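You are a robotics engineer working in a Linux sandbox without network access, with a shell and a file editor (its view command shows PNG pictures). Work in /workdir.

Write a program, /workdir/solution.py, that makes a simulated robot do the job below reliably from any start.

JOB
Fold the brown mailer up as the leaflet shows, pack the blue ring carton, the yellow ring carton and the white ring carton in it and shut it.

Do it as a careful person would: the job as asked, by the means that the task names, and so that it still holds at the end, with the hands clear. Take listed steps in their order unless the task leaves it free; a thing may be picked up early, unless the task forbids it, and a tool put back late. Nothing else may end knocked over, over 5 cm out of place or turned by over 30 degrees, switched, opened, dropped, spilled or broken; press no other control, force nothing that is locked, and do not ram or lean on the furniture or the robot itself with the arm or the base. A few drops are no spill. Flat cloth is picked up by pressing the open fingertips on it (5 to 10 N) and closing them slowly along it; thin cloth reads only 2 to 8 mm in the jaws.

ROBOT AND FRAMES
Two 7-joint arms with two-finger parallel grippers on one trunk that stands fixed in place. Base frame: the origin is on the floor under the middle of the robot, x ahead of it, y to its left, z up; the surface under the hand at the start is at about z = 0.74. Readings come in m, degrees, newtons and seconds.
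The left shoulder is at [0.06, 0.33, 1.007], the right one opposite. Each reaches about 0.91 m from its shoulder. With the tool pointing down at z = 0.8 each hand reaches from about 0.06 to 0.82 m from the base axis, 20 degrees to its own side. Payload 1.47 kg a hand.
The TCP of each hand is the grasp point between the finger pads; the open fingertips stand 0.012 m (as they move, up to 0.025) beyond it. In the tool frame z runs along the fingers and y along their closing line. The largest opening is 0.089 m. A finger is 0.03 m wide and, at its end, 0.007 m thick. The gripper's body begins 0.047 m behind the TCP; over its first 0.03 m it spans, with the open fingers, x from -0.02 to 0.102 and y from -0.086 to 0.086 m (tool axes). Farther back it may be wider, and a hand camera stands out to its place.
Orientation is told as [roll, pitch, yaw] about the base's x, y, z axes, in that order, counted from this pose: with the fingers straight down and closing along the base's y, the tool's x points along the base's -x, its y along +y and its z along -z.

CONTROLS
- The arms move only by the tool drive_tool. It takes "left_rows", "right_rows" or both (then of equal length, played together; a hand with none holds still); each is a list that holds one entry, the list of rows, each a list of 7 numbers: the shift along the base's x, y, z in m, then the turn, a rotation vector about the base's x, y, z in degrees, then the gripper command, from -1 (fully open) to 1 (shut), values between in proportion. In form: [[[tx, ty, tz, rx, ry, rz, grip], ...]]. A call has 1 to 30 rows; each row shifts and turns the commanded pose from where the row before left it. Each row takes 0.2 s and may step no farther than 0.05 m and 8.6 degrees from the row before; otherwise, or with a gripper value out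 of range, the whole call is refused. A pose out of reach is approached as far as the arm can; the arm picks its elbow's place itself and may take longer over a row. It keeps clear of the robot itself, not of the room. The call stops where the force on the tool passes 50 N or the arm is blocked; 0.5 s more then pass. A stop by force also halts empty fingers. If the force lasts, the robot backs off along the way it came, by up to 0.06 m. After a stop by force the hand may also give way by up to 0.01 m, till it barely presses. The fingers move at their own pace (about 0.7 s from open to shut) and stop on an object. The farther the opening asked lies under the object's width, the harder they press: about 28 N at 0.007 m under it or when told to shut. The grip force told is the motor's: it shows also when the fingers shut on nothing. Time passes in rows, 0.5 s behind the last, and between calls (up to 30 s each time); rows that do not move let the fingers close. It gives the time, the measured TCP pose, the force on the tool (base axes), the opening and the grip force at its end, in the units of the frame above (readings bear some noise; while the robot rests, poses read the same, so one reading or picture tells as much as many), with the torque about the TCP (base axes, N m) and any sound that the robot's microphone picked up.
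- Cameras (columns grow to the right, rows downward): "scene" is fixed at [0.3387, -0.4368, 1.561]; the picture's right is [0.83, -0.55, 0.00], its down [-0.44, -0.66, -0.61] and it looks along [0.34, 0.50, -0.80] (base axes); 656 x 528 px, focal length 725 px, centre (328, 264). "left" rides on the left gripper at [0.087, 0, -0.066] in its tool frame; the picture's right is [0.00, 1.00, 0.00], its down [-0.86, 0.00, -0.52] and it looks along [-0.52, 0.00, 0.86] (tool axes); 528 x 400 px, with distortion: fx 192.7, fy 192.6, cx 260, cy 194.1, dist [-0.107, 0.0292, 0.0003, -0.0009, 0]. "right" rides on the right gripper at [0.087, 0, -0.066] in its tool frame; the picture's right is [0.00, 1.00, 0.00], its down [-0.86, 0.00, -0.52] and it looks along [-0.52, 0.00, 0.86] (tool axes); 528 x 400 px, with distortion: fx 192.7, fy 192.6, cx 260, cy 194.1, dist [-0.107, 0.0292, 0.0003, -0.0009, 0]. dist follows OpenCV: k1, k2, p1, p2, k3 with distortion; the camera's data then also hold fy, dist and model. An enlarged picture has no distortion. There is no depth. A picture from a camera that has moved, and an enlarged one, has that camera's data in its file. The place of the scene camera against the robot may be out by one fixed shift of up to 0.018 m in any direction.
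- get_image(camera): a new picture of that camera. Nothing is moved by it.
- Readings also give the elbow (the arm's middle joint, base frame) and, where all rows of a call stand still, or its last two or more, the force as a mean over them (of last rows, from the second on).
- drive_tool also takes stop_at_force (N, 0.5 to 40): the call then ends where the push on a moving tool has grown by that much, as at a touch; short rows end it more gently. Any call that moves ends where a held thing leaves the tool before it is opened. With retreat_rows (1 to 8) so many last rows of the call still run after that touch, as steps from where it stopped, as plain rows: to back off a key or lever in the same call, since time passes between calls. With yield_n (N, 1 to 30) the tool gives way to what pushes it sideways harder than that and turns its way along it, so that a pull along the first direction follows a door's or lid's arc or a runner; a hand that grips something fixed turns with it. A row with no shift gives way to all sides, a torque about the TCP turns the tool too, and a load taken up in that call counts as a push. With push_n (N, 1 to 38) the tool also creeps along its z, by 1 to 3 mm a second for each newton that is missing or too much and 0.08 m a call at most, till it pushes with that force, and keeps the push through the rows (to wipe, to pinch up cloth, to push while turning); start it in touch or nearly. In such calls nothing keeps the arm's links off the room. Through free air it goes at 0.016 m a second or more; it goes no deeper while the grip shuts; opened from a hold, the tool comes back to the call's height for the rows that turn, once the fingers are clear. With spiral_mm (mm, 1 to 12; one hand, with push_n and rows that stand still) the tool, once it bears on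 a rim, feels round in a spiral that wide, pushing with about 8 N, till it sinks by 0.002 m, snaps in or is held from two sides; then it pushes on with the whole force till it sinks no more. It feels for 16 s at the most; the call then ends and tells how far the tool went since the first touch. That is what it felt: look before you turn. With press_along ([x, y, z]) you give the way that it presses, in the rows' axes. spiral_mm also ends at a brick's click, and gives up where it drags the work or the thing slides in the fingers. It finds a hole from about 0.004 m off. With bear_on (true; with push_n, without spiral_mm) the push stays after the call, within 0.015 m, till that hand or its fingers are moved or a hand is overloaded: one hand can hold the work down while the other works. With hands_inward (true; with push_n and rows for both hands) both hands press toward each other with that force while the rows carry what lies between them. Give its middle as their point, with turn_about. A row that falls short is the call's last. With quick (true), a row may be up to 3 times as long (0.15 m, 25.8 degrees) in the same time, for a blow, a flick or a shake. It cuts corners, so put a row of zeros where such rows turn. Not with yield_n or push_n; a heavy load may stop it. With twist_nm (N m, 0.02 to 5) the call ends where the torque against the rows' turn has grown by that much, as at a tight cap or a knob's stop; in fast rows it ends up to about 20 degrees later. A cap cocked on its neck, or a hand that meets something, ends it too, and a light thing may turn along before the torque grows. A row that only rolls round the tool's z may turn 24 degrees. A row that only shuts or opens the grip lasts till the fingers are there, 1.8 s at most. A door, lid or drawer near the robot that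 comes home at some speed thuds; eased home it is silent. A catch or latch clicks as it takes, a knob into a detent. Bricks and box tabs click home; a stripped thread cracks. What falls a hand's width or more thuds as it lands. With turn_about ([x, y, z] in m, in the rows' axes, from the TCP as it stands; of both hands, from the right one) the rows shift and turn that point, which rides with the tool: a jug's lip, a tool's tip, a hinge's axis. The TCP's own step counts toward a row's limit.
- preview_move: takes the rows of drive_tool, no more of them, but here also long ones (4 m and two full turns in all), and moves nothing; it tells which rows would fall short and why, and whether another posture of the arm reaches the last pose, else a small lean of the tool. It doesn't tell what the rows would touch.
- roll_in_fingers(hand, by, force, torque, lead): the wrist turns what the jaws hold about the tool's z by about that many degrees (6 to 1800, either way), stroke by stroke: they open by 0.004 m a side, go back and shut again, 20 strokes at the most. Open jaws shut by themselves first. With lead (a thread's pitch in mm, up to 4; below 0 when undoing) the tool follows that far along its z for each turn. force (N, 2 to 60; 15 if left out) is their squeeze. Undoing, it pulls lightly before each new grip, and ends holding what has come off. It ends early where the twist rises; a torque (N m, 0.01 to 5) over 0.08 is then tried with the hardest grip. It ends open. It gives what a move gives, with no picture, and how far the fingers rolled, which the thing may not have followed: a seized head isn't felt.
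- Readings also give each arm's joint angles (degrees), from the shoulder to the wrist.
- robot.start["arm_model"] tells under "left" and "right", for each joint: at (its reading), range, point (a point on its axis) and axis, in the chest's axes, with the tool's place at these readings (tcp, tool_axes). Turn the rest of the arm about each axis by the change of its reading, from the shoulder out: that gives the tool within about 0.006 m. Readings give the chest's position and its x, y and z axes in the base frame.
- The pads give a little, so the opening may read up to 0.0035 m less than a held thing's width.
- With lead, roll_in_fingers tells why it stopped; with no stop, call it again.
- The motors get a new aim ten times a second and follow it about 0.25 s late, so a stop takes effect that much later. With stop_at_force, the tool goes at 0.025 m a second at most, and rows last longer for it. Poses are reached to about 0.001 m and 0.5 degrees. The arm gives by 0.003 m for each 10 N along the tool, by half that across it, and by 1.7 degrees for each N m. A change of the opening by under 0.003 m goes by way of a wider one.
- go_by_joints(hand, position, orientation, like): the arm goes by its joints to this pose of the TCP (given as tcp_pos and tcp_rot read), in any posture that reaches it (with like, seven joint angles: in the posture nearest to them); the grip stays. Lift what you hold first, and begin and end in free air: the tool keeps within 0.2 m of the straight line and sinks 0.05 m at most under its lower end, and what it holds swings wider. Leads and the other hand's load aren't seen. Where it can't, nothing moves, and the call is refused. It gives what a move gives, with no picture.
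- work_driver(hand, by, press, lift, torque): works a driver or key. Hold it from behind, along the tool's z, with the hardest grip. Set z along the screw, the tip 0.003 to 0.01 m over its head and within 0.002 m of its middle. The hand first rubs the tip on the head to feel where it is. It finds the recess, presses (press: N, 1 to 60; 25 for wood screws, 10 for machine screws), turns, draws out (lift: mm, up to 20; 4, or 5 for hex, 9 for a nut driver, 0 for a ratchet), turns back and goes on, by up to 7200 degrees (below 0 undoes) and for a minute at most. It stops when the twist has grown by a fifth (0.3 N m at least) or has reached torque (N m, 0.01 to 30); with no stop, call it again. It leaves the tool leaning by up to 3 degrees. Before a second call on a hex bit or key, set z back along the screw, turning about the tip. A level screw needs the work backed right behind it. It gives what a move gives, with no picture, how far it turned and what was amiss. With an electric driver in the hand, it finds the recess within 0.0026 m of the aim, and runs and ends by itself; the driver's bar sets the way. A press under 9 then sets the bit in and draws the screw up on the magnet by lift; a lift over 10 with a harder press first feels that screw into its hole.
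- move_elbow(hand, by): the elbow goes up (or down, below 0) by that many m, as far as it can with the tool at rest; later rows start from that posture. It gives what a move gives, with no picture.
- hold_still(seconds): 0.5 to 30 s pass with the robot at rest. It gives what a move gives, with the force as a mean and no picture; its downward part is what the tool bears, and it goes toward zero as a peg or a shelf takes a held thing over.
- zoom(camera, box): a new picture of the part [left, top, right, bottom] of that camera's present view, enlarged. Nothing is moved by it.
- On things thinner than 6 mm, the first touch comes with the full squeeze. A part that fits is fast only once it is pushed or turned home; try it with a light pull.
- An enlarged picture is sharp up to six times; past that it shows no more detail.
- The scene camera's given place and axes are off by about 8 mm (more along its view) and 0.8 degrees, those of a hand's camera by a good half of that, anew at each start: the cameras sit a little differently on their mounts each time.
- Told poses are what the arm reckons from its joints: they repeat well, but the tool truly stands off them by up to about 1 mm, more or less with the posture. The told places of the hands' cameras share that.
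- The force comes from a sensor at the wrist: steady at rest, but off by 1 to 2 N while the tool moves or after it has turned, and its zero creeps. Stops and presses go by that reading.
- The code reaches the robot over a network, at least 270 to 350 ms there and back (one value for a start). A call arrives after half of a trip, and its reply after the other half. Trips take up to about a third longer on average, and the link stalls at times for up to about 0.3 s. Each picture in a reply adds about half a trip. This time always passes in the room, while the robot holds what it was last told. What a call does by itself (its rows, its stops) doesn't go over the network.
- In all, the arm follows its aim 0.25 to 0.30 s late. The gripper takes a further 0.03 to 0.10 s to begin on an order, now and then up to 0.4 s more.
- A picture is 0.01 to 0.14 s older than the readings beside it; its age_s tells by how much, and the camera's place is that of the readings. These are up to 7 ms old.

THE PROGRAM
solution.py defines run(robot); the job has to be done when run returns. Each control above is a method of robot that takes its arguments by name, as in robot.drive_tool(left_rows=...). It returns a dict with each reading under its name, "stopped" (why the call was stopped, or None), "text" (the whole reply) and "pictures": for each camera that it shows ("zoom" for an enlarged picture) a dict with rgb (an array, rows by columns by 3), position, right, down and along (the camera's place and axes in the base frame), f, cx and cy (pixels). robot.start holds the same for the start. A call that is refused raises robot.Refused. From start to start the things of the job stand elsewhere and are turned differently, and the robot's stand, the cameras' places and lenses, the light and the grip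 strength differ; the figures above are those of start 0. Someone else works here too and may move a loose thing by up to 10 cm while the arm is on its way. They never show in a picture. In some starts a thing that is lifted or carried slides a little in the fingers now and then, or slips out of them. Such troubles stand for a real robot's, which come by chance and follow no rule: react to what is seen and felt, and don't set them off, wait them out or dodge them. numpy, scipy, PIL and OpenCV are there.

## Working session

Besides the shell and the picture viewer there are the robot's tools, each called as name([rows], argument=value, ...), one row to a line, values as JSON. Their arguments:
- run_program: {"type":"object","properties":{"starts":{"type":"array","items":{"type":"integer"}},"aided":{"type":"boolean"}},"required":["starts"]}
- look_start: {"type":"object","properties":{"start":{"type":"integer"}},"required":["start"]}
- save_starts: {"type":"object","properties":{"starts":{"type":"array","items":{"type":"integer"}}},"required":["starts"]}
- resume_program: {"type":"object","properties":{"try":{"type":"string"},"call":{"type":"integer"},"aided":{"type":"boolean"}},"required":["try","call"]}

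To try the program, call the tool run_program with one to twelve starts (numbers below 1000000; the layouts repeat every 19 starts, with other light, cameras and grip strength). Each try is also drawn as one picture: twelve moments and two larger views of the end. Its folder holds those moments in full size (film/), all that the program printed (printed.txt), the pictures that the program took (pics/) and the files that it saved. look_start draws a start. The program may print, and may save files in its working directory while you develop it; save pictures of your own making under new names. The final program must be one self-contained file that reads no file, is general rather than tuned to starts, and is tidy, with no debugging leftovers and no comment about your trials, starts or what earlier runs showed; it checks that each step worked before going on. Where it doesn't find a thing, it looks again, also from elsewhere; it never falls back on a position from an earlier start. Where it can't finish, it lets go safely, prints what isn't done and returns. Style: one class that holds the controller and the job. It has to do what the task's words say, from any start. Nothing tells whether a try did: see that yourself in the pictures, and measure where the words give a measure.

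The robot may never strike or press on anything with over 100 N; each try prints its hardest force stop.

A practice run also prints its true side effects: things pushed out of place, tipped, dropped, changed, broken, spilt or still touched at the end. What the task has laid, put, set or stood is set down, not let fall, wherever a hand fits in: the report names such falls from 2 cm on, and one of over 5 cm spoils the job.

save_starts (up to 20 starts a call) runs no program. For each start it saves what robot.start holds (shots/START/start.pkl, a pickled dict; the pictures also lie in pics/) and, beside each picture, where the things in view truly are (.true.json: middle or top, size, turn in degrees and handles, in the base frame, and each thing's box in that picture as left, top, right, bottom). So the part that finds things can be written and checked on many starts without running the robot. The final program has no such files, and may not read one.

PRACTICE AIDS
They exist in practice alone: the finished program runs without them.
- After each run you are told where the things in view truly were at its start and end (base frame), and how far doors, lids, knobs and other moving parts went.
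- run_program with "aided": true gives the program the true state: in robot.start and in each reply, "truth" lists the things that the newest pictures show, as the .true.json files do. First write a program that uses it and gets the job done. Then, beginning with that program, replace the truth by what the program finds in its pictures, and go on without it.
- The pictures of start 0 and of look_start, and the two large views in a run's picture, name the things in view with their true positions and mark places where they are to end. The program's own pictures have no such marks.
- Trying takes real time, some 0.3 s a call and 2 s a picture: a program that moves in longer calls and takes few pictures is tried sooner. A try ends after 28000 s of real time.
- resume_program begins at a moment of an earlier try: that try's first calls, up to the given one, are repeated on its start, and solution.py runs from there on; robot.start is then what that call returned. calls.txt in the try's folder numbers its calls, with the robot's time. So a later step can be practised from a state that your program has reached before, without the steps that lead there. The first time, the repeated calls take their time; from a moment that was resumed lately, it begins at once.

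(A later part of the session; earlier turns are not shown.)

run_program(starts=[105,106,107,108,109,110,111,112,113,114,115,122], aided=true)

```text
start 105: the program ran to its end; ended at 967 s after 437 calls; force stops 0; side effects: none; picture: runs/052_start105/film.png
truly, at the start (base frame, m): brown mailer middle [0.555, 0.104, 0.741], turned -87.0 degrees; blue ring carton middle [0.788, 0.429, 0.754], turned 7.0 degrees; brown mailer inside top [0.559, 0.104, 0.743], turned -87.0 degrees; yellow ring carton middle [0.699, 0.334, 0.754], turned 130.0 degrees; white ring carton middle [0.665, -0.198, 0.754], turned 48.0 degrees; brown mailer right front ear middle [0.477, -0.018, 0.741], turned to -0.0 degrees (shut 90.0, open 0.0); brown mailer right outer wall middle [0.561, -0.019, 0.741], turned to -0.0 degrees (shut 90.0, open 0.0); brown mailer right wall top middle [0.563, -0.05, 0.741], turned to 0.0 degrees (shut 90.0, open 0.0); brown mailer right inner wall middle [0.564, -0.08, 0.741], turned to 0.0 degrees (shut 90.0, open 0.0); brown mailer front wall middle [0.47, 0.1, 0.741], turned to 0.0 degrees (shut 90.0, open 0.0); brown mailer right back ear middle [0.644, -0.009, 0.741], turned to 0.0 degrees (shut 90.0, open 0.0); brown mailer back wall middle [0.64, 0.109, 0.741], turned to -0.0 degrees (shut 90.0, open 0.0); brown mailer left front ear middle [0.465, 0.217, 0.741], turned to -0.0 degrees (shut 90.0, open 0.0); brown mailer right lid wing middle [0.73, 0.009, 0.741], turned to 0.0 degrees (shut 90.0, open 0.0); brown mailer left outer wall middle [0.548, 0.228, 0.741], turned to -0.0 degrees (shut 90.0, open 0.0); brown mailer lid middle [0.723, 0.113, 0.741], turned to -0.0 degrees (shut 90.0, open 0.0)
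truly, at the end (base frame, m): brown mailer right wall top middle [0.504, -0.094, 0.797], turned to 88.6 degrees (shut 90.0, open 0.0); brown mailer left wall top middle [0.511, 0.091, 0.797], turned to 88.1 degrees (shut 90.0, open 0.0); brown mailer right outer wall middle [0.504, -0.097, 0.769], turned to 89.5 degrees (shut 90.0, open 0.0); brown mailer right lid wing middle [0.504, -0.086, 0.775], turned to 88.8 degrees (shut 90.0, open 0.0); brown mailer right inner wall middle [0.505, -0.09, 0.77], turned to 90.7 degrees (shut 90.0, open 0.0); brown mailer left outer wall middle [0.511, 0.095, 0.769], turned to 89.5 degrees (shut 90.0, open 0.0); brown mailer left lid wing middle [0.51, 0.084, 0.775], turned to 88.8 degrees (shut 90.0, open 0.0); brown mailer left inner wall middle [0.511, 0.087, 0.77], turned to 91.1 degrees (shut 90.0, open 0.0); brown mailer lid middle [0.508, -0.001, 0.795], turned to 90.1 degrees (shut 90.0, open 0.0); brown mailer tuck flap middle [0.453, 0.001, 0.769], turned to 89.5 degrees (shut 90.0, open 0.0); brown mailer front wall middle [0.45, 0.001, 0.769], turned to 89.0 degrees (shut 90.0, open 0.0); brown mailer back wall middle [0.565, -0.003, 0.769], turned to 91.4 degrees (shut 90.0, open 0.0); steel flask middle [0.665, 0.555, 0.807], turned -90.0 degrees
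truly, parts that move: brown mailer right front ear turns from 90 (shut) to 0 (open) degrees: -0 at the start, -5.1 to 164.5 on the way, 89.5 at the end; brown mailer right outer wall turns from 90 (shut) to 0 (open) degrees: -0 at the start, -0 to 90.4 on the way, 89.5 at the end; brown mailer right wall top turns from 90 (shut) to 0 (open) degrees: 0 at the start, 0 to 91.8 on the way, 88.6 at the end; brown mailer right inner wall turns from 90 (shut) to 0 (open) degrees: 0 at the start, 0 to 107.5 on the way, 90.7 at the end; brown mailer front wall turns from 90 (shut) to 0 (open) degrees: 0 at the start, -3 to 137.6 on the way, 89 at the end; brown mailer right back ear turns from 90 (shut) to 0 (open) degrees: 0 at the start, -23.7 to 153.9 on the way, 89.5 at the end; brown mailer back wall turns from 90 (shut) to 0 (open) degrees: -0 at the start, -0.2 to 145.6 on the way, 91.4 at the end; brown mailer left front ear turns from 90 (shut) to 0 (open) degrees: -0 at the start, -5.1 to 161.8 on the way, 89.5 at the end
The mailer is packed and shut.

start 106: the program ran to its end; ended at 550 s after 253 calls; force stops 0; side effects: none; picture: runs/052_start106/film.png
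truly, at the start (base frame, m): brown mailer middle [0.569, -0.108, 0.741], turned -40.0 degrees; blue ring carton middle [0.622, 0.238, 0.754], turned 20.0 degrees; brown mailer inside top [0.572, -0.105, 0.743], turned -40.0 degrees; yellow ring carton middle [0.756, 0.249, 0.754], turned 20.0 degrees; white ring carton middle [0.739, -0.365, 0.754], turned 35.0 degrees; brown mailer right front ear middle [0.607, -0.248, 0.741], turned to -0.0 degrees (shut 90.0, open 0.0); brown mailer left lid wing middle [0.597, 0.089, 0.741], turned to 0.0 degrees (shut 90.0, open 0.0); brown mailer left back ear middle [0.532, 0.031, 0.741], turned to 0.0 degrees (shut 90.0, open 0.0); brown mailer front wall middle [0.515, -0.173, 0.741], turned to 0.0 degrees (shut 90.0, open 0.0); brown mailer right outer wall middle [0.665, -0.187, 0.741], turned to -0.0 degrees (shut 90.0, open 0.0); brown mailer right wall top middle [0.688, -0.207, 0.741], turned to 0.0 degrees (shut 90.0, open 0.0); brown mailer right inner wall middle [0.712, -0.226, 0.741], turned to 0.0 degrees (shut 90.0, open 0.0); brown mailer left inner wall middle [0.427, 0.01, 0.741], turned to 0.0 degrees (shut 90.0, open 0.0); steel flask middle [0.615, 0.455, 0.807], turned -90.0 degrees; brown mailer left wall top middle [0.451, -0.01, 0.741], turned to 0.0 degrees (shut 90.0, open 0.0); brown mailer left outer wall middle [0.474, -0.029, 0.741], turned to -0.0 degrees (shut 90.0, open 0.0)
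truly, at the end (base frame, m): brown mailer middle [0.485, 0.003, 0.741], turned -85.0 degrees; blue ring carton middle [0.449, 0.379, 0.754], turned 0.0 degrees; brown mailer inside top [0.489, 0.004, 0.743], turned -85.0 degrees; yellow ring carton middle [0.453, 0.267, 0.754], turned -1.0 degrees; brown mailer right front ear middle [0.453, -0.095, 0.774], turned to 84.5 degrees (shut 90.0, open 0.0); brown mailer front wall middle [0.421, -0.002, 0.768], turned to 74.4 degrees (shut 90.0, open 0.0); brown mailer left inner wall middle [0.469, 0.187, 0.742], turned to -0.0 degrees (shut 90.0, open 0.0); brown mailer right back ear middle [0.536, -0.09, 0.775], turned to 80.1 degrees (shut 90.0, open 0.0); brown mailer right outer wall middle [0.496, -0.12, 0.742], turned to 0.1 degrees (shut 90.0, open 0.0); brown mailer left wall top middle [0.472, 0.157, 0.742], turned to -0.0 degrees (shut 90.0, open 0.0); brown mailer right wall top middle [0.498, -0.151, 0.742], turned to 0.1 degrees (shut 90.0, open 0.0); brown mailer back wall middle [0.552, 0.009, 0.768], turned to 70.6 degrees (shut 90.0, open 0.0); brown mailer right lid wing middle [0.598, -0.092, 0.843], turned to 8.6 degrees (shut 90.0, open 0.0); brown mailer left front ear middle [0.437, 0.095, 0.773], turned to 83.5 degrees (shut 90.0, open 0.0); brown mailer lid middle [0.591, 0.012, 0.84], turned to -13.3 degrees (shut 90.0, open 0.0); brown mailer left outer wall middle [0.475, 0.126, 0.742], turned to 0.1 degrees (shut 90.0, open 0.0)
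truly, parts that move: brown mailer right front ear turns from 90 (shut) to 0 (open) degrees: -0 at the start, -6 to 163.4 on the way, 84.5 at the end; brown mailer left lid wing turns from 90 (shut) to 0 (open) degrees: 0 at the start, 0 to 0 on the way, 0 at the end; brown mailer left back ear turns from 90 (shut) to 0 (open) degrees: 0 at the start, -9 to 158.1 on the way, 80.9 at the end; brown mailer front wall turns from 90 (shut) to 0 (open) degrees: 0 at the start, -2.8 to 138.1 on the way, 74.4 at the end; brown mailer right outer wall turns from 90 (shut) to 0 (open) degrees: -0 at the start, -0 to 0.2 on the way, 0.1 at the end; brown mailer right wall top turns from 90 (shut) to 0 (open) degrees: 0 at the start, 0 to 0.2 on the way, 0.1 at the end; brown mailer right inner wall turns from 90 (shut) to 0 (open) degrees: 0 at the start, 0 to 0 on the way, -0 at the end; brown mailer left inner wall turns from 90 (shut) to 0 (open) degrees: 0 at the start, 0 to 0 on the way, -0 at the end
Could not clear the yellow carton out of the way: stopped in row 12 (left hand): the held thing left the tool; the commanded pose is now the measured one
Could not clear the yellow carton out of the way: stopped in row 24 (left hand): the held thing left the tool; the commanded pose is now the measured one
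Could not raise and roll the left side wall: something is in the way of the hand
Could not raise and roll the left side wall: something is in the way of the hand
Could not raise and roll the left side wall: something is in the way of the hand
Could not raise and roll the left side wall: something is in the way of the hand
Could not raise and roll the left side wall: something is in the way of the hand
Not done: raise and roll the left side wall; click the left wall's tabs home; raise and roll the right side wall; click the right wall's tabs home; pack the blue carton; pack the yellow carton; pack the white carton; fold the right wing; bend the tuck flap; fold the left wing; tuck the flap in; press the lid shut

start 107: the program ran to its end; ended at 906 s after 427 calls; force stops 0; side effects: none; picture: runs/052_start107/film.png
truly, at the start (base frame, m): brown mailer middle [0.573, 0.036, 0.741], turned -55.0 degrees; blue ring carton middle [0.723, 0.304, 0.754], turned -106.0 degrees; brown mailer inside top [0.576, 0.038, 0.743], turned -55.0 degrees; yellow ring carton middle [0.601, 0.381, 0.754], turned -71.0 degrees; white ring carton middle [0.645, -0.299, 0.754], turned -105.0 degrees; brown mailer front wall middle [0.504, -0.013, 0.741], turned to 0.0 degrees (shut 90.0, open 0.0); brown mailer left inner wall middle [0.467, 0.187, 0.741], turned to 0.0 degrees (shut 90.0, open 0.0); brown mailer left front ear middle [0.437, 0.084, 0.741], turned to -0.0 degrees (shut 90.0, open 0.0); brown mailer left wall top middle [0.484, 0.162, 0.741], turned to 0.0 degrees (shut 90.0, open 0.0); brown mailer right front ear middle [0.573, -0.108, 0.741], turned to -0.0 degrees (shut 90.0, open 0.0); brown mailer left outer wall middle [0.502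, 0.137, 0.741], turned to -0.0 degrees (shut 90.0, open 0.0); brown mailer left back ear middle [0.574, 0.181, 0.741], turned to 0.0 degrees (shut 90.0, open 0.0); brown mailer right outer wall middle [0.645, -0.065, 0.741], turned to -0.0 degrees (shut 90.0, open 0.0); brown mailer right wall top middle [0.662, -0.09, 0.741], turned to 0.0 degrees (shut 90.0, open 0.0); brown mailer right inner wall middle [0.68, -0.115, 0.741], turned to 0.0 degrees (shut 90.0, open 0.0); brown mailer left lid wing middle [0.651, 0.22, 0.741], turned to 0.0 degrees (shut 90.0, open 0.0)
truly, at the end (base frame, m): brown mailer right wall top middle [0.504, -0.094, 0.797], turned to 89.8 degrees (shut 90.0, open 0.0); brown mailer left wall top middle [0.514, 0.091, 0.797], turned to 89.6 degrees (shut 90.0, open 0.0); brown mailer right outer wall middle [0.504, -0.097, 0.769], turned to 89.5 degrees (shut 90.0, open 0.0); brown mailer right lid wing middle [0.504, -0.086, 0.774], turned to 89.1 degrees (shut 90.0, open 0.0); brown mailer right inner wall middle [0.504, -0.09, 0.77], turned to 89.5 degrees (shut 90.0, open 0.0); brown mailer left outer wall middle [0.514, 0.095, 0.769], turned to 89.5 degrees (shut 90.0, open 0.0); brown mailer left lid wing middle [0.513, 0.083, 0.774], turned to 88.9 degrees (shut 90.0, open 0.0); brown mailer left inner wall middle [0.513, 0.087, 0.77], turned to 89.7 degrees (shut 90.0, open 0.0); brown mailer lid middle [0.509, -0.001, 0.794], turned to 91.0 degrees (shut 90.0, open 0.0); brown mailer front wall middle [0.451, 0.002, 0.769], turned to 89.0 degrees (shut 90.0, open 0.0); brown mailer tuck flap middle [0.454, 0.001, 0.768], turned to 88.6 degrees (shut 90.0, open 0.0); brown mailer back wall middle [0.566, -0.004, 0.769], turned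 to 91.4 degrees (shut 90.0, open 0.0); steel flask middle [0.665, 0.505, 0.807], turned -90.0 degrees
truly, parts that move: brown mailer front wall turns from 90 (shut) to 0 (open) degrees: 0 at the start, -3 to 138.3 on the way, 89 at the end; brown mailer left inner wall turns from 90 (shut) to 0 (open) degrees: 0 at the start, 0 to 109.6 on the way, 89.7 at the end; brown mailer left front ear turns from 90 (shut) to 0 (open) degrees: -0 at the start, -6.4 to 163 on the way, 89.5 at the end; brown mailer left wall top turns from 90 (shut) to 0 (open) degrees: 0 at the start, 0 to 91.6 on the way, 89.6 at the end; brown mailer right front ear turns from 90 (shut) to 0 (open) degrees: -0 at the start, -6.3 to 165.1 on the way, 89.5 at the end; brown mailer left outer wall turns from 90 (shut) to 0 (open) degrees: -0 at the start, -0 to 90.4 on the way, 89.5 at the end; brown mailer left back ear turns from 90 (shut) to 0 (open) degrees: 0 at the start, -7.4 to 157.5 on the way, 89.5 at the end; brown mailer right outer wall turns from 90 (shut) to 0 (open) degrees: -0 at the start, -0 to 90.4 on the way, 89.5 at the end
The mailer is packed and shut.

start 108: the program ran to its end; ended at 987 s after 437 calls; force stops 0; side effects: none; picture: runs/052_start108/film.png
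truly, at the start (base frame, m): brown mailer middle [0.584, -0.022, 0.741], turned -114.0 degrees; blue ring carton middle [0.662, 0.249, 0.754], turned -76.0 degrees; brown mailer inside top [0.588, -0.024, 0.743], turned -114.0 degrees; yellow ring carton middle [0.819, 0.181, 0.754], turned 9.0 degrees; white ring carton middle [0.574, -0.379, 0.754], turned 57.0 degrees; brown mailer right front ear middle [0.459, -0.095, 0.741], turned to -0.0 degrees (shut 90.0, open 0.0); brown mailer right inner wall middle [0.508, -0.191, 0.741], turned to 0.0 degrees (shut 90.0, open 0.0); brown mailer right wall top middle [0.521, -0.163, 0.741], turned to 0.0 degrees (shut 90.0, open 0.0); brown mailer right outer wall middle [0.533, -0.135, 0.741], turned to -0.0 degrees (shut 90.0, open 0.0); brown mailer right back ear middle [0.612, -0.164, 0.741], turned to 0.0 degrees (shut 90.0, open 0.0); brown mailer front wall middle [0.507, 0.012, 0.741], turned to 0.0 degrees (shut 90.0, open 0.0); brown mailer left front ear middle [0.556, 0.119, 0.741], turned to -0.0 degrees (shut 90.0, open 0.0); brown mailer back wall middle [0.662, -0.057, 0.741], turned to -0.0 degrees (shut 90.0, open 0.0); brown mailer right lid wing middle [0.696, -0.187, 0.741], turned to 0.0 degrees (shut 90.0, open 0.0); brown mailer left outer wall middle [0.635, 0.09, 0.741], turned to -0.0 degrees (shut 90.0, open 0.0); brown mailer left wall top middle [0.647, 0.118, 0.741], turned to 0.0 degrees (shut 90.0, open 0.0)
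truly, at the end (base frame, m): brown mailer right wall top middle [0.525, -0.089, 0.797], turned to 88.6 degrees (shut 90.0, open 0.0); brown mailer left wall top middle [0.545, 0.095, 0.797], turned to 85.0 degrees (shut 90.0, open 0.0); brown mailer right outer wall middle [0.525, -0.092, 0.769], turned to 89.5 degrees (shut 90.0, open 0.0); brown mailer right lid wing middle [0.526, -0.081, 0.774], turned to 88.9 degrees (shut 90.0, open 0.0); brown mailer right inner wall middle [0.526, -0.085, 0.77], turned to 90.7 degrees (shut 90.0, open 0.0); brown mailer left outer wall middle [0.545, 0.099, 0.769], turned to 89.5 degrees (shut 90.0, open 0.0); brown mailer left lid wing middle [0.543, 0.087, 0.774], turned to 89.3 degrees (shut 90.0, open 0.0); brown mailer left inner wall middle [0.544, 0.092, 0.77], turned to 94.2 degrees (shut 90.0, open 0.0); brown mailer lid middle [0.535, 0.003, 0.794], turned to 91.0 degrees (shut 90.0, open 0.0); brown mailer front wall middle [0.477, 0.009, 0.769], turned to 89.0 degrees (shut 90.0, open 0.0); brown mailer tuck flap middle [0.48, 0.009, 0.768], turned to 88.6 degrees (shut 90.0, open 0.0); brown mailer back wall middle [0.591, -0.003, 0.769], turned to 91.4 degrees (shut 90.0, open 0.0); steel flask middle [0.665, 0.405, 0.807], turned -90.0 degrees
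truly, parts that move: brown mailer right front ear turns from 90 (shut) to 0 (open) degrees: -0 at the start, -6.7 to 161.8 on the way, 89.5 at the end; brown mailer right inner wall turns from 90 (shut) to 0 (open) degrees: 0 at the start, 0 to 110.7 on the way, 90.7 at the end; brown mailer right wall top turns from 90 (shut) to 0 (open) degrees: 0 at the start, 0 to 94.3 on the way, 88.6 at the end; brown mailer right outer wall turns from 90 (shut) to 0 (open) degrees: -0 at the start, -0 to 90.4 on the way, 89.5 at the end; brown mailer right back ear turns from 90 (shut) to 0 (open) degrees: 0 at the start, -28 to 156.7 on the way, 89.5 at the end; brown mailer front wall turns from 90 (shut) to 0 (open) degrees: 0 at the start, -2.9 to 138.5 on the way, 89 at the end; brown mailer left front ear turns from 90 (shut) to 0 (open) degrees: -0 at the start, -6.8 to 165.8 on the way, 89.5 at the end; brown mailer back wall turns from 90 (shut) to 0 (open) degrees: -0 at the start, -0.2 to 147.3 on the way, 91.4 at the end
Could not pack the white carton: the fingers don't hold the carton by its sides
The mailer is packed and shut.

start 109: the program ran to its end; ended at 736 s after 353 calls; force stops 0; side effects: carton signets was dropped, not set down; yellow ring carton was let fall 6 cm into its place; picture: runs/052_start109/film.png
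truly, at the start (base frame, m): brown mailer middle [0.603, 0.129, 0.741], turned -154.0 degrees; blue ring carton middle [0.753, 0.283, 0.754], turned 115.0 degrees; brown mailer inside top [0.605, 0.126, 0.743], turned -154.0 degrees; yellow ring carton middle [0.562, 0.309, 0.754], turned 115.0 degrees; white ring carton middle [0.598, -0.275, 0.754], turned -160.0 degrees; brown mailer right back ear middle [0.533, 0.003, 0.741], turned to 0.0 degrees (shut 90.0, open 0.0); brown mailer right inner wall middle [0.437, 0.049, 0.741], turned to -0.0 degrees (shut 90.0, open 0.0); brown mailer right wall top middle [0.464, 0.062, 0.741], turned to -0.0 degrees (shut 90.0, open 0.0); brown mailer right lid wing middle [0.582, -0.069, 0.741], turned to 0.0 degrees (shut 90.0, open 0.0); brown mailer right outer wall middle [0.492, 0.076, 0.741], turned to -0.0 degrees (shut 90.0, open 0.0); brown mailer right front ear middle [0.46, 0.154, 0.741], turned to -0.0 degrees (shut 90.0, open 0.0); brown mailer back wall middle [0.64, 0.053, 0.741], turned to -0.0 degrees (shut 90.0, open 0.0); brown mailer lid middle [0.676, -0.022, 0.741], turned to -0.0 degrees (shut 90.0, open 0.0); brown mailer front wall middle [0.566, 0.206, 0.741], turned to 0.0 degrees (shut 90.0, open 0.0); brown mailer tuck flap middle [0.711, -0.094, 0.741], turned to -0.0 degrees (shut 90.0, open 0.0); brown mailer left lid wing middle [0.771, 0.022, 0.741], turned to 0.0 degrees (shut 90.0, open 0.0)
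truly, at the end (base frame, m): brown mailer middle [0.533, 0.029, 0.741], turned -89.0 degrees; blue ring carton middle [0.552, 0.077, 0.757], turned 90.0 degrees; brown mailer inside top [0.537, 0.029, 0.743], turned -89.0 degrees; yellow ring carton middle [0.507, 0.17, 0.77], turned 56.0 degrees; white ring carton middle [0.498, -0.364, 0.754], turned -180.0 degrees; brown mailer left wall top middle [0.531, 0.122, 0.797], turned to 89.6 degrees (shut 90.0, open 0.0); brown mailer left outer wall middle [0.531, 0.125, 0.769], turned to 89.5 degrees (shut 90.0, open 0.0); brown mailer left front ear middle [0.499, 0.121, 0.768], turned to 89.5 degrees (shut 90.0, open 0.0); brown mailer left inner wall middle [0.531, 0.118, 0.77], turned to 89.6 degrees (shut 90.0, open 0.0); brown mailer left lid wing middle [0.609, 0.135, 0.851], turned to 0.0 degrees (shut 90.0, open 0.0); brown mailer left back ear middle [0.565, 0.122, 0.769], turned to 89.5 degrees (shut 90.0, open 0.0); brown mailer right lid wing middle [0.609, -0.074, 0.852], turned to 8.6 degrees (shut 90.0, open 0.0); brown mailer front wall middle [0.475, 0.029, 0.769], turned to 89.1 degrees (shut 90.0, open 0.0); brown mailer right wall top middle [0.534, -0.063, 0.797], turned to 89.9 degrees (shut 90.0, open 0.0); brown mailer lid middle [0.61, 0.03, 0.85], turned to -15.2 degrees (shut 90.0, open 0.0); brown mailer back wall middle [0.591, 0.03, 0.769], turned to 87.2 degrees (shut 90.0, open 0.0)
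truly, parts that move: brown mailer right back ear turns from 90 (shut) to 0 (open) degrees: 0 at the start, -24.3 to 154.6 on the way, 89.5 at the end; brown mailer right inner wall turns from 90 (shut) to 0 (open) degrees: -0 at the start, -0 to 109.2 on the way, 89.4 at the end; brown mailer right wall top turns from 90 (shut) to 0 (open) degrees: -0 at the start, -0 to 94.7 on the way, 89.9 at the end; brown mailer right lid wing turns from 90 (shut) to 0 (open) degrees: 0 at the start, 0 to 15.2 on the way, 8.6 at the end; brown mailer right outer wall turns from 90 (shut) to 0 (open) degrees: -0 at the start, -0 to 90.4 on the way, 89.5 at the end; brown mailer right front ear turns from 90 (shut) to 0 (open) degrees: -0 at the start, -3.1 to 164.4 on the way, 89.5 at the end; brown mailer back wall turns from 90 (shut) to 0 (open) degrees: -0 at the start, -0.1 to 145.8 on the way, 87.2 at the end; brown mailer lid turns from 90 (shut) to 0 (open) degrees: -0 at the start, -36.5 to 7.3 on the way, -15.2 at the end
Could not pack the yellow carton: stopped in row 21 (left hand): the held thing left the tool; the commanded pose is now the measured one
Could not pack the yellow carton: stopped in row 14 (left hand): the held thing left the tool; the commanded pose is now the measured one
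Could not pack the yellow carton: the fingers don't hold the carton by its sides
Could not pack the yellow carton: the fingers don't hold the carton by its sides
Could not pack the yellow carton: the fingers don't hold the carton by its sides
Not done: pack the yellow carton; pack the white carton; fold the right wing; bend the tuck flap; fold the left wing; tuck the flap in; press the lid shut

start 110: the program ran to its end; ended at 922 s after 435 calls; force stops 0; side effects: none; picture: runs/052_start110/film.png
truly, at the start (base frame, m): brown mailer middle [0.554, 0.015, 0.741], turned -103.0 degrees; blue ring carton middle [0.542, 0.297, 0.754], turned 111.0 degrees; brown mailer inside top [0.558, 0.014, 0.743], turned -103.0 degrees; yellow ring carton middle [0.755, 0.246, 0.754], turned -92.0 degrees; white ring carton middle [0.796, -0.273, 0.754], turned -89.0 degrees; brown mailer right front ear middle [0.446, -0.081, 0.741], turned to -0.0 degrees (shut 90.0, open 0.0); brown mailer right wall top middle [0.52, -0.135, 0.741], turned to 0.0 degrees (shut 90.0, open 0.0); brown mailer right inner wall middle [0.513, -0.165, 0.741], turned to 0.0 degrees (shut 90.0, open 0.0); brown mailer right outer wall middle [0.527, -0.105, 0.741], turned to -0.0 degrees (shut 90.0, open 0.0); brown mailer front wall middle [0.471, 0.034, 0.741], turned to 0.0 degrees (shut 90.0, open 0.0); brown mailer right back ear middle [0.61, -0.118, 0.741], turned to 0.0 degrees (shut 90.0, open 0.0); brown mailer left front ear middle [0.498, 0.148, 0.741], turned to -0.0 degrees (shut 90.0, open 0.0); brown mailer left inner wall middle [0.595, 0.195, 0.741], turned to 0.0 degrees (shut 90.0, open 0.0); brown mailer left wall top middle [0.588, 0.166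, 0.741], turned to 0.0 degrees (shut 90.0, open 0.0); brown mailer left outer wall middle [0.581, 0.136, 0.741], turned to -0.0 degrees (shut 90.0, open 0.0); brown mailer back wall middle [0.637, -0.004, 0.741], turned to -0.0 degrees (shut 90.0, open 0.0)
truly, at the end (base frame, m): brown mailer right wall top middle [0.54, -0.088, 0.797], turned to 89.1 degrees (shut 90.0, open 0.0); brown mailer left wall top middle [0.553, 0.097, 0.797], turned to 87.9 degrees (shut 90.0, open 0.0); brown mailer right outer wall middle [0.539, -0.092, 0.769], turned to 89.5 degrees (shut 90.0, open 0.0); brown mailer right lid wing middle [0.54, -0.08, 0.774], turned to 91.1 degrees (shut 90.0, open 0.0); brown mailer right inner wall middle [0.54, -0.085, 0.77], turned to 90.1 degrees (shut 90.0, open 0.0); brown mailer left outer wall middle [0.553, 0.1, 0.769], turned to 89.5 degrees (shut 90.0, open 0.0); brown mailer left lid wing middle [0.552, 0.089, 0.774], turned to 88.9 degrees (shut 90.0, open 0.0); brown mailer left inner wall middle [0.552, 0.093, 0.77], turned to 91.3 degrees (shut 90.0, open 0.0); brown mailer lid middle [0.546, 0.004, 0.794], turned to 91.0 degrees (shut 90.0, open 0.0); brown mailer front wall middle [0.488, 0.008, 0.769], turned to 89.0 degrees (shut 90.0, open 0.0); brown mailer tuck flap middle [0.491, 0.008, 0.768], turned to 88.6 degrees (shut 90.0, open 0.0); brown mailer back wall middle [0.603, 0.0, 0.769], turned to 91.4 degrees (shut 90.0, open 0.0); steel flask middle [0.665, 0.505, 0.807], turned -90.0 degrees
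truly, parts that move: brown mailer right front ear turns from 90 (shut) to 0 (open) degrees: -0 at the start, -5.9 to 165.2 on the way, 89.5 at the end; brown mailer right wall top turns from 90 (shut) to 0 (open) degrees: 0 at the start, 0 to 92.3 on the way, 89.1 at the end; brown mailer right inner wall turns from 90 (shut) to 0 (open) degrees: 0 at the start, 0 to 109.6 on the way, 90.1 at the end; brown mailer right outer wall turns from 90 (shut) to 0 (open) degrees: -0 at the start, -0 to 90.4 on the way, 89.5 at the end; brown mailer front wall turns from 90 (shut) to 0 (open) degrees: 0 at the start, -2.6 to 138.1 on the way, 89 at the end; brown mailer right back ear turns from 90 (shut) to 0 (open) degrees: 0 at the start, -26 to 154.5 on the way, 89.5 at the end; brown mailer left front ear turns from 90 (shut) to 0 (open) degrees: -0 at the start, -5.9 to 166.6 on the way, 89.5 at the end; brown mailer left inner wall turns from 90 (shut) to 0 (open) degrees: 0 at the start, 0 to 108.9 on the way, 91.3 at the end
Could not clear the white carton out of the way: the fingers don't hold the carton by its sides
The mailer is packed and shut.

start 111: the program ran to its end; ended at 905 s after 415 calls; force stops 0; side effects: none; picture: runs/052_start111/film.png
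truly, at the start (base frame, m): brown mailer middle [0.498, 0.074, 0.741], turned -91.0 degrees; blue ring carton middle [0.582, 0.338, 0.754], turned 153.0 degrees; brown mailer inside top [0.502, 0.074, 0.743], turned -91.0 degrees; yellow ring carton middle [0.723, 0.434, 0.754], turned 169.0 degrees; white ring carton middle [0.572, -0.263, 0.754], turned 160.0 degrees; brown mailer left inner wall middle [0.5, 0.259, 0.741], turned to 0.0 degrees (shut 90.0, open 0.0); brown mailer left wall top middle [0.5, 0.228, 0.741], turned to 0.0 degrees (shut 90.0, open 0.0); brown mailer left front ear middle [0.416, 0.193, 0.741], turned to -0.0 degrees (shut 90.0, open 0.0); brown mailer left outer wall middle [0.499, 0.198, 0.741], turned to -0.0 degrees (shut 90.0, open 0.0); brown mailer right front ear middle [0.412, -0.042, 0.741], turned to -0.0 degrees (shut 90.0, open 0.0); brown mailer left back ear middle [0.583, 0.191, 0.741], turned to 0.0 degrees (shut 90.0, open 0.0); brown mailer right outer wall middle [0.496, -0.049, 0.741], turned to -0.0 degrees (shut 90.0, open 0.0); brown mailer right wall top middle [0.496, -0.08, 0.741], turned to 0.0 degrees (shut 90.0, open 0.0); brown mailer front wall middle [0.413, 0.075, 0.741], turned to 0.0 degrees (shut 90.0, open 0.0); brown mailer right inner wall middle [0.495, -0.111, 0.741], turned to 0.0 degrees (shut 90.0, open 0.0); brown mailer right back ear middle [0.58, -0.045, 0.741], turned to 0.0 degrees (shut 90.0, open 0.0)
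truly, at the end (base frame, m): brown mailer right wall top middle [0.453, -0.095, 0.797], turned to 88.7 degrees (shut 90.0, open 0.0); brown mailer left wall top middle [0.46, 0.091, 0.797], turned to 89.0 degrees (shut 90.0, open 0.0); brown mailer right outer wall middle [0.453, -0.098, 0.769], turned to 89.5 degrees (shut 90.0, open 0.0); brown mailer right lid wing middle [0.454, -0.087, 0.774], turned to 88.9 degrees (shut 90.0, open 0.0); brown mailer right inner wall middle [0.454, -0.091, 0.77], turned to 90.6 degrees (shut 90.0, open 0.0); brown mailer left outer wall middle [0.461, 0.094, 0.769], turned to 89.5 degrees (shut 90.0, open 0.0); brown mailer left lid wing middle [0.46, 0.083, 0.774], turned to 88.9 degrees (shut 90.0, open 0.0); brown mailer left inner wall middle [0.46, 0.087, 0.77], turned to 90.3 degrees (shut 90.0, open 0.0); brown mailer lid middle [0.457, -0.002, 0.794], turned to 91.0 degrees (shut 90.0, open 0.0); brown mailer front wall middle [0.399, 0.0, 0.769], turned to 89.0 degrees (shut 90.0, open 0.0); brown mailer tuck flap middle [0.402, 0.0, 0.768], turned to 88.5 degrees (shut 90.0, open 0.0); brown mailer back wall middle [0.514, -0.004, 0.769], turned to 91.4 degrees (shut 90.0, open 0.0); steel flask middle [0.615, 0.555, 0.807], turned -90.0 degrees
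truly, parts that move: brown mailer left inner wall turns from 90 (shut) to 0 (open) degrees: 0 at the start, 0 to 109.2 on the way, 90.3 at the end; brown mailer left wall top turns from 90 (shut) to 0 (open) degrees: 0 at the start, 0 to 91.9 on the way, 89 at the end; brown mailer left front ear turns from 90 (shut) to 0 (open) degrees: -0 at the start, -5.2 to 161.1 on the way, 89.5 at the end; brown mailer left outer wall turns from 90 (shut) to 0 (open) degrees: -0 at the start, -0 to 90.4 on the way, 89.5 at the end; brown mailer right front ear turns from 90 (shut) to 0 (open) degrees: -0 at the start, -5.2 to 160.6 on the way, 89.5 at the end; brown mailer left back ear turns from 90 (shut) to 0 (open) degrees: 0 at the start, -7.5 to 153.3 on the way, 89.5 at the end; brown mailer right outer wall turns from 90 (shut) to 0 (open) degrees: -0 at the start, -0 to 90.4 on the way, 89.5 at the end; brown mailer right wall top turns from 90 (shut) to 0 (open) degrees: 0 at the start, 0 to 97.3 on the way, 88.7 at the end
The mailer is packed and shut.

start 112: the program ran to its end; ended at 881 s after 401 calls; force stops 0; side effects: none; picture: runs/052_start112/film.png
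truly, at the start (base frame, m): brown mailer middle [0.52, -0.053, 0.742], turned -88.0 degrees; blue ring carton middle [0.551, 0.239, 0.754], turned 35.0 degrees; brown mailer inside top [0.524, -0.053, 0.743], turned -88.0 degrees; yellow ring carton middle [0.675, 0.116, 0.754], turned 172.0 degrees; white ring carton middle [0.726, -0.304, 0.754], turned 83.0 degrees; brown mailer right front ear middle [0.441, -0.174, 0.741], turned to 0.0 degrees (shut 90.0, open 0.0); brown mailer right outer wall middle [0.524, -0.177, 0.742], turned to 0.0 degrees (shut 90.0, open 0.0); brown mailer right wall top middle [0.526, -0.208, 0.742], turned to 0.0 degrees (shut 90.0, open 0.0); brown mailer right inner wall middle [0.527, -0.238, 0.742], turned to 0.0 degrees (shut 90.0, open 0.0); brown mailer front wall middle [0.435, -0.057, 0.741], turned to 0.0 degrees (shut 90.0, open 0.0); brown mailer right back ear middle [0.608, -0.168, 0.742], turned to 0.0 degrees (shut 90.0, open 0.0); brown mailer back wall middle [0.605, -0.05, 0.742], turned to -0.0 degrees (shut 90.0, open 0.0); brown mailer left inner wall middle [0.513, 0.131, 0.742], turned to 0.0 degrees (shut 90.0, open 0.0); brown mailer left front ear middle [0.432, 0.061, 0.742], turned to 0.0 degrees (shut 90.0, open 0.0); brown mailer left wall top middle [0.514, 0.101, 0.742], turned to 0.0 degrees (shut 90.0, open 0.0); brown mailer left outer wall middle [0.515, 0.07, 0.742], turned to 0.0 degrees (shut 90.0, open 0.0)
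truly, at the end (base frame, m): brown mailer middle [0.459, 0.002, 0.741], turned -89.0 degrees; blue ring carton middle [0.449, 0.379, 0.754], turned 0.0 degrees; brown mailer inside top [0.463, 0.003, 0.743], turned -89.0 degrees; white ring carton middle [0.451, -0.378, 0.754], turned 0.0 degrees; brown mailer left wall top middle [0.457, 0.095, 0.797], turned to 76.8 degrees (shut 90.0, open 0.0); brown mailer right inner wall middle [0.461, -0.113, 0.795], turned to 63.6 degrees (shut 90.0, open 0.0); brown mailer right lid wing middle [0.533, -0.101, 0.852], turned to 8.3 degrees (shut 90.0, open 0.0); brown mailer left lid wing middle [0.532, 0.108, 0.852], turned to -0.0 degrees (shut 90.0, open 0.0); brown mailer left inner wall middle [0.457, 0.091, 0.771], turned to 102.3 degrees (shut 90.0, open 0.0); brown mailer left outer wall middle [0.457, 0.098, 0.769], turned to 89.6 degrees (shut 90.0, open 0.0); brown mailer right wall top middle [0.461, -0.137, 0.779], turned to 49.4 degrees (shut 90.0, open 0.0); brown mailer right front ear middle [0.428, -0.093, 0.768], turned to 84.9 degrees (shut 90.0, open 0.0); brown mailer right back ear middle [0.494, -0.092, 0.768], turned to 83.0 degrees (shut 90.0, open 0.0); brown mailer left back ear middle [0.49, 0.096, 0.768], turned to 89.5 degrees (shut 90.0, open 0.0); brown mailer right outer wall middle [0.461, -0.115, 0.759], turned to 38.2 degrees (shut 90.0, open 0.0); brown mailer lid middle [0.533, 0.004, 0.85], turned to -13.9 degrees (shut 90.0, open 0.0)
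truly, parts that move: brown mailer right front ear turns from 90 (shut) to 0 (open) degrees: 0 at the start, -6.5 to 165.1 on the way, 84.9 at the end; brown mailer right outer wall turns from 90 (shut) to 0 (open) degrees: 0 at the start, 0 to 90.5 on the way, 38.2 at the end; brown mailer right wall top turns from 90 (shut) to 0 (open) degrees: 0 at the start, 0 to 73 on the way, 49.4 at the end; brown mailer right inner wall turns from 90 (shut) to 0 (open) degrees: 0 at the start, 0 to 111 on the way, 63.6 at the end; brown mailer front wall turns from 90 (shut) to 0 (open) degrees: 0 at the start, -2.9 to 138.4 on the way, 89.4 at the end; brown mailer right back ear turns from 90 (shut) to 0 (open) degrees: 0 at the start, -24.1 to 157.8 on the way, 83 at the end; brown mailer back wall turns from 90 (shut) to 0 (open) degrees: -0 at the start, -0.3 to 145.7 on the way, 87.2 at the end; brown mailer left inner wall turns from 90 (shut) to 0 (open) degrees: 0 at the start, 0 to 120.1 on the way, 102.3 at the end
Could not clear the blue carton out of the way: something is in the way of the hand
Could not raise and roll the right side wall: the outer stands at only 50 degrees
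Could not raise and roll the right side wall: the inner wall did not go down
Could not raise and roll the right side wall: the inner wall did not go down
Could not raise and roll the right side wall: the inner wall did not go down
Could not raise and roll the right side wall: the inner wall did not go down
Not done: raise and roll the right side wall; click the right wall's tabs home; pack the blue carton; pack the yellow carton; pack the white carton; fold the right wing; bend the tuck flap; fold the left wing; tuck the flap in; press the lid shut

start 113: the program ran to its end; ended at 938 s after 429 calls; force stops 0; side effects: none; picture: runs/052_start113/film.png
truly, at the start (base frame, m): brown mailer middle [0.571, 0.066, 0.741], turned -120.0 degrees; blue ring carton middle [0.546, 0.335, 0.754], turned 27.0 degrees; brown mailer inside top [0.574, 0.064, 0.743], turned -120.0 degrees; yellow ring carton middle [0.716, 0.325, 0.754], turned 28.0 degrees; white ring carton middle [0.631, -0.203, 0.754], turned -23.0 degrees; brown mailer right inner wall middle [0.477, -0.093, 0.741], turned to 0.0 degrees (shut 90.0, open 0.0); brown mailer right wall top middle [0.492, -0.067, 0.741], turned to 0.0 degrees (shut 90.0, open 0.0); brown mailer right outer wall middle [0.508, -0.04, 0.741], turned to -0.0 degrees (shut 90.0, open 0.0); brown mailer right front ear middle [0.439, 0.007, 0.741], turned to -0.0 degrees (shut 90.0, open 0.0); brown mailer right back ear middle [0.583, -0.078, 0.741], turned to 0.0 degrees (shut 90.0, open 0.0); brown mailer left front ear middle [0.558, 0.21, 0.741], turned to -0.0 degrees (shut 90.0, open 0.0); brown mailer front wall middle [0.498, 0.109, 0.741], turned to 0.0 degrees (shut 90.0, open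 0.0); brown mailer right lid wing middle [0.664, -0.11, 0.741], turned to 0.0 degrees (shut 90.0, open 0.0); brown mailer back wall middle [0.644, 0.023, 0.741], turned to -0.0 degrees (shut 90.0, open 0.0); brown mailer left outer wall middle [0.633, 0.173, 0.741], turned to -0.0 degrees (shut 90.0, open 0.0); brown mailer left wall top middle [0.649, 0.199, 0.741], turned to 0.0 degrees (shut 90.0, open 0.0)
truly, at the end (base frame, m): brown mailer right wall top middle [0.509, -0.093, 0.797], turned to 88.8 degrees (shut 90.0, open 0.0); brown mailer left wall top middle [0.513, 0.092, 0.797], turned to 88.6 degrees (shut 90.0, open 0.0); brown mailer right outer wall middle [0.509, -0.097, 0.769], turned to 89.5 degrees (shut 90.0, open 0.0); brown mailer right lid wing middle [0.509, -0.086, 0.774], turned to 88.9 degrees (shut 90.0, open 0.0); brown mailer right inner wall middle [0.509, -0.09, 0.77], turned to 90.5 degrees (shut 90.0, open 0.0); brown mailer left outer wall middle [0.513, 0.095, 0.769], turned to 89.5 degrees (shut 90.0, open 0.0); brown mailer left lid wing middle [0.513, 0.084, 0.774], turned to 88.9 degrees (shut 90.0, open 0.0); brown mailer left inner wall middle [0.513, 0.088, 0.77], turned to 90.7 degrees (shut 90.0, open 0.0); brown mailer lid middle [0.511, -0.001, 0.794], turned to 91.0 degrees (shut 90.0, open 0.0); brown mailer front wall middle [0.453, 0.0, 0.769], turned to 89.0 degrees (shut 90.0, open 0.0); brown mailer tuck flap middle [0.456, 0.0, 0.768], turned to 88.5 degrees (shut 90.0, open 0.0); brown mailer back wall middle [0.568, -0.002, 0.769], turned to 91.4 degrees (shut 90.0, open 0.0); steel flask middle [0.665, 0.555, 0.807], turned -90.0 degrees
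truly, parts that move: brown mailer right inner wall turns from 90 (shut) to 0 (open) degrees: 0 at the start, 0 to 106.5 on the way, 90.5 at the end; brown mailer right wall top turns from 90 (shut) to 0 (open) degrees: 0 at the start, 0 to 92 on the way, 88.8 at the end; brown mailer right outer wall turns from 90 (shut) to 0 (open) degrees: -0 at the start, -0 to 90.4 on the way, 89.5 at the end; brown mailer right front ear turns from 90 (shut) to 0 (open) degrees: -0 at the start, -4.4 to 161.9 on the way, 89.5 at the end; brown mailer right back ear turns from 90 (shut) to 0 (open) degrees: 0 at the start, -18.8 to 154.4 on the way, 89.5 at the end; brown mailer left front ear turns from 90 (shut) to 0 (open) degrees: -0 at the start, -4.5 to 158.3 on the way, 89.5 at the end; brown mailer front wall turns from 90 (shut) to 0 (open) degrees: 0 at the start, -2.8 to 137.2 on the way, 89 at the end; brown mailer right lid wing turns from 90 (shut) to 0 (open) degrees: 0 at the start, -0.2 to 169.3 on the way, 88.9 at the end
The mailer is packed and shut.

start 114: the program ran to its end; ended at 1030 s after 452 calls; force stops 0; side effects: none; picture: runs/052_start114/film.png
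truly, at the start (base frame, m): brown mailer middle [0.505, -0.01, 0.741], turned -65.0 degrees; blue ring carton middle [0.482, 0.283, 0.754], turned 174.0 degrees; brown mailer inside top [0.509, -0.008, 0.743], turned -65.0 degrees; yellow ring carton middle [0.588, 0.339, 0.754], turned 168.0 degrees; white ring carton middle [0.727, -0.226, 0.754], turned -135.0 degrees; brown mailer right front ear middle [0.479, -0.152, 0.741], turned to -0.0 degrees (shut 90.0, open 0.0); brown mailer left inner wall middle [0.427, 0.158, 0.741], turned to 0.0 degrees (shut 90.0, open 0.0); brown mailer front wall middle [0.429, -0.045, 0.741], turned to 0.0 degrees (shut 90.0, open 0.0); brown mailer right outer wall middle [0.558, -0.122, 0.741], turned to -0.0 degrees (shut 90.0, open 0.0); brown mailer left wall top middle [0.44, 0.13, 0.741], turned to 0.0 degrees (shut 90.0, open 0.0); brown mailer right wall top middle [0.571, -0.15, 0.741], turned to 0.0 degrees (shut 90.0, open 0.0); brown mailer right inner wall middle [0.583, -0.177, 0.741], turned to 0.0 degrees (shut 90.0, open 0.0); brown mailer left outer wall middle [0.453, 0.102, 0.741], turned to -0.0 degrees (shut 90.0, open 0.0); brown mailer left back ear middle [0.532, 0.132, 0.741], turned to 0.0 degrees (shut 90.0, open 0.0); brown mailer left front ear middle [0.38, 0.062, 0.741], turned to -0.0 degrees (shut 90.0, open 0.0); brown mailer right back ear middle [0.631, -0.081, 0.741], turned to 0.0 degrees (shut 90.0, open 0.0)
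truly, at the end (base frame, m): brown mailer right wall top middle [0.458, -0.095, 0.797], turned to 89.3 degrees (shut 90.0, open 0.0); brown mailer left wall top middle [0.463, 0.09, 0.797], turned to 89.2 degrees (shut 90.0, open 0.0); brown mailer right outer wall middle [0.458, -0.099, 0.769], turned to 89.5 degrees (shut 90.0, open 0.0); brown mailer right lid wing middle [0.458, -0.088, 0.774], turned to 88.9 degrees (shut 90.0, open 0.0); brown mailer right inner wall middle [0.458, -0.092, 0.77], turned to 90.0 degrees (shut 90.0, open 0.0); brown mailer left outer wall middle [0.464, 0.093, 0.769], turned to 89.5 degrees (shut 90.0, open 0.0); brown mailer left lid wing middle [0.463, 0.082, 0.774], turned to 90.2 degrees (shut 90.0, open 0.0); brown mailer left inner wall middle [0.463, 0.086, 0.77], turned to 90.0 degrees (shut 90.0, open 0.0); brown mailer lid middle [0.461, -0.003, 0.794], turned to 91.0 degrees (shut 90.0, open 0.0); brown mailer front wall middle [0.403, -0.001, 0.769], turned to 89.0 degrees (shut 90.0, open 0.0); brown mailer tuck flap middle [0.406, -0.001, 0.768], turned to 88.6 degrees (shut 90.0, open 0.0); brown mailer back wall middle [0.518, -0.004, 0.769], turned to 91.4 degrees (shut 90.0, open 0.0); steel flask middle [0.615, 0.505, 0.807], turned -90.0 degrees
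truly, parts that move: brown mailer right front ear turns from 90 (shut) to 0 (open) degrees: -0 at the start, -6.2 to 165.7 on the way, 89.5 at the end; brown mailer left inner wall turns from 90 (shut) to 0 (open) degrees: 0 at the start, 0 to 109.2 on the way, 90 at the end; brown mailer front wall turns from 90 (shut) to 0 (open) degrees: 0 at the start, -2.8 to 138.3 on the way, 89 at the end; brown mailer right outer wall turns from 90 (shut) to 0 (open) degrees: -0 at the start, -0 to 90.5 on the way, 89.5 at the end; brown mailer left wall top turns from 90 (shut) to 0 (open) degrees: 0 at the start, 0 to 99 on the way, 89.2 at the end; brown mailer right wall top turns from 90 (shut) to 0 (open) degrees: 0 at the start, 0 to 93.1 on the way, 89.3 at the end; brown mailer right inner wall turns from 90 (shut) to 0 (open) degrees: 0 at the start, 0 to 110.6 on the way, 90 at the end; brown mailer left outer wall turns from 90 (shut) to 0 (open) degrees: -0 at the start, -0 to 90.5 on the way, 89.5 at the end
Could not clear the blue carton out of the way: stopped in row 8 (left hand): the held thing left the tool; the commanded pose is now the measured one
The mailer is packed and shut.

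start 115: the program ran to its end; ended at 972 s after 448 calls; force stops 0; side effects: none; picture: runs/052_start115/film.png
truly, at the start (base frame, m): brown mailer middle [0.365, 0.043, 0.741], turned -102.0 degrees; blue ring carton middle [0.539, 0.316, 0.754], turned 100.0 degrees; brown mailer inside top [0.369, 0.042, 0.743], turned -102.0 degrees; yellow ring carton middle [0.363, 0.286, 0.754], turned -63.0 degrees; white ring carton middle [0.405, -0.338, 0.754], turned -94.0 degrees; brown mailer right back ear middle [0.424, -0.089, 0.741], turned to 0.0 degrees (shut 90.0, open 0.0); brown mailer right lid wing middle [0.51, -0.094, 0.741], turned to 0.0 degrees (shut 90.0, open 0.0); brown mailer back wall middle [0.449, 0.026, 0.741], turned to -0.0 degrees (shut 90.0, open 0.0); brown mailer right outer wall middle [0.34, -0.078, 0.741], turned to -0.0 degrees (shut 90.0, open 0.0); brown mailer lid middle [0.53, 0.009, 0.741], turned to -0.0 degrees (shut 90.0, open 0.0); brown mailer right wall top middle [0.334, -0.109, 0.741], turned to 0.0 degrees (shut 90.0, open 0.0); brown mailer right inner wall middle [0.328, -0.138, 0.741], turned to 0.0 degrees (shut 90.0, open 0.0); brown mailer tuck flap middle [0.608, -0.007, 0.741], turned to -0.0 degrees (shut 90.0, open 0.0); brown mailer right front ear middle [0.26, -0.056, 0.741], turned to -0.0 degrees (shut 90.0, open 0.0); brown mailer left lid wing middle [0.553, 0.111, 0.741], turned to 0.0 degrees (shut 90.0, open 0.0); brown mailer left inner wall middle [0.402, 0.224, 0.741], turned to 0.0 degrees (shut 90.0, open 0.0)
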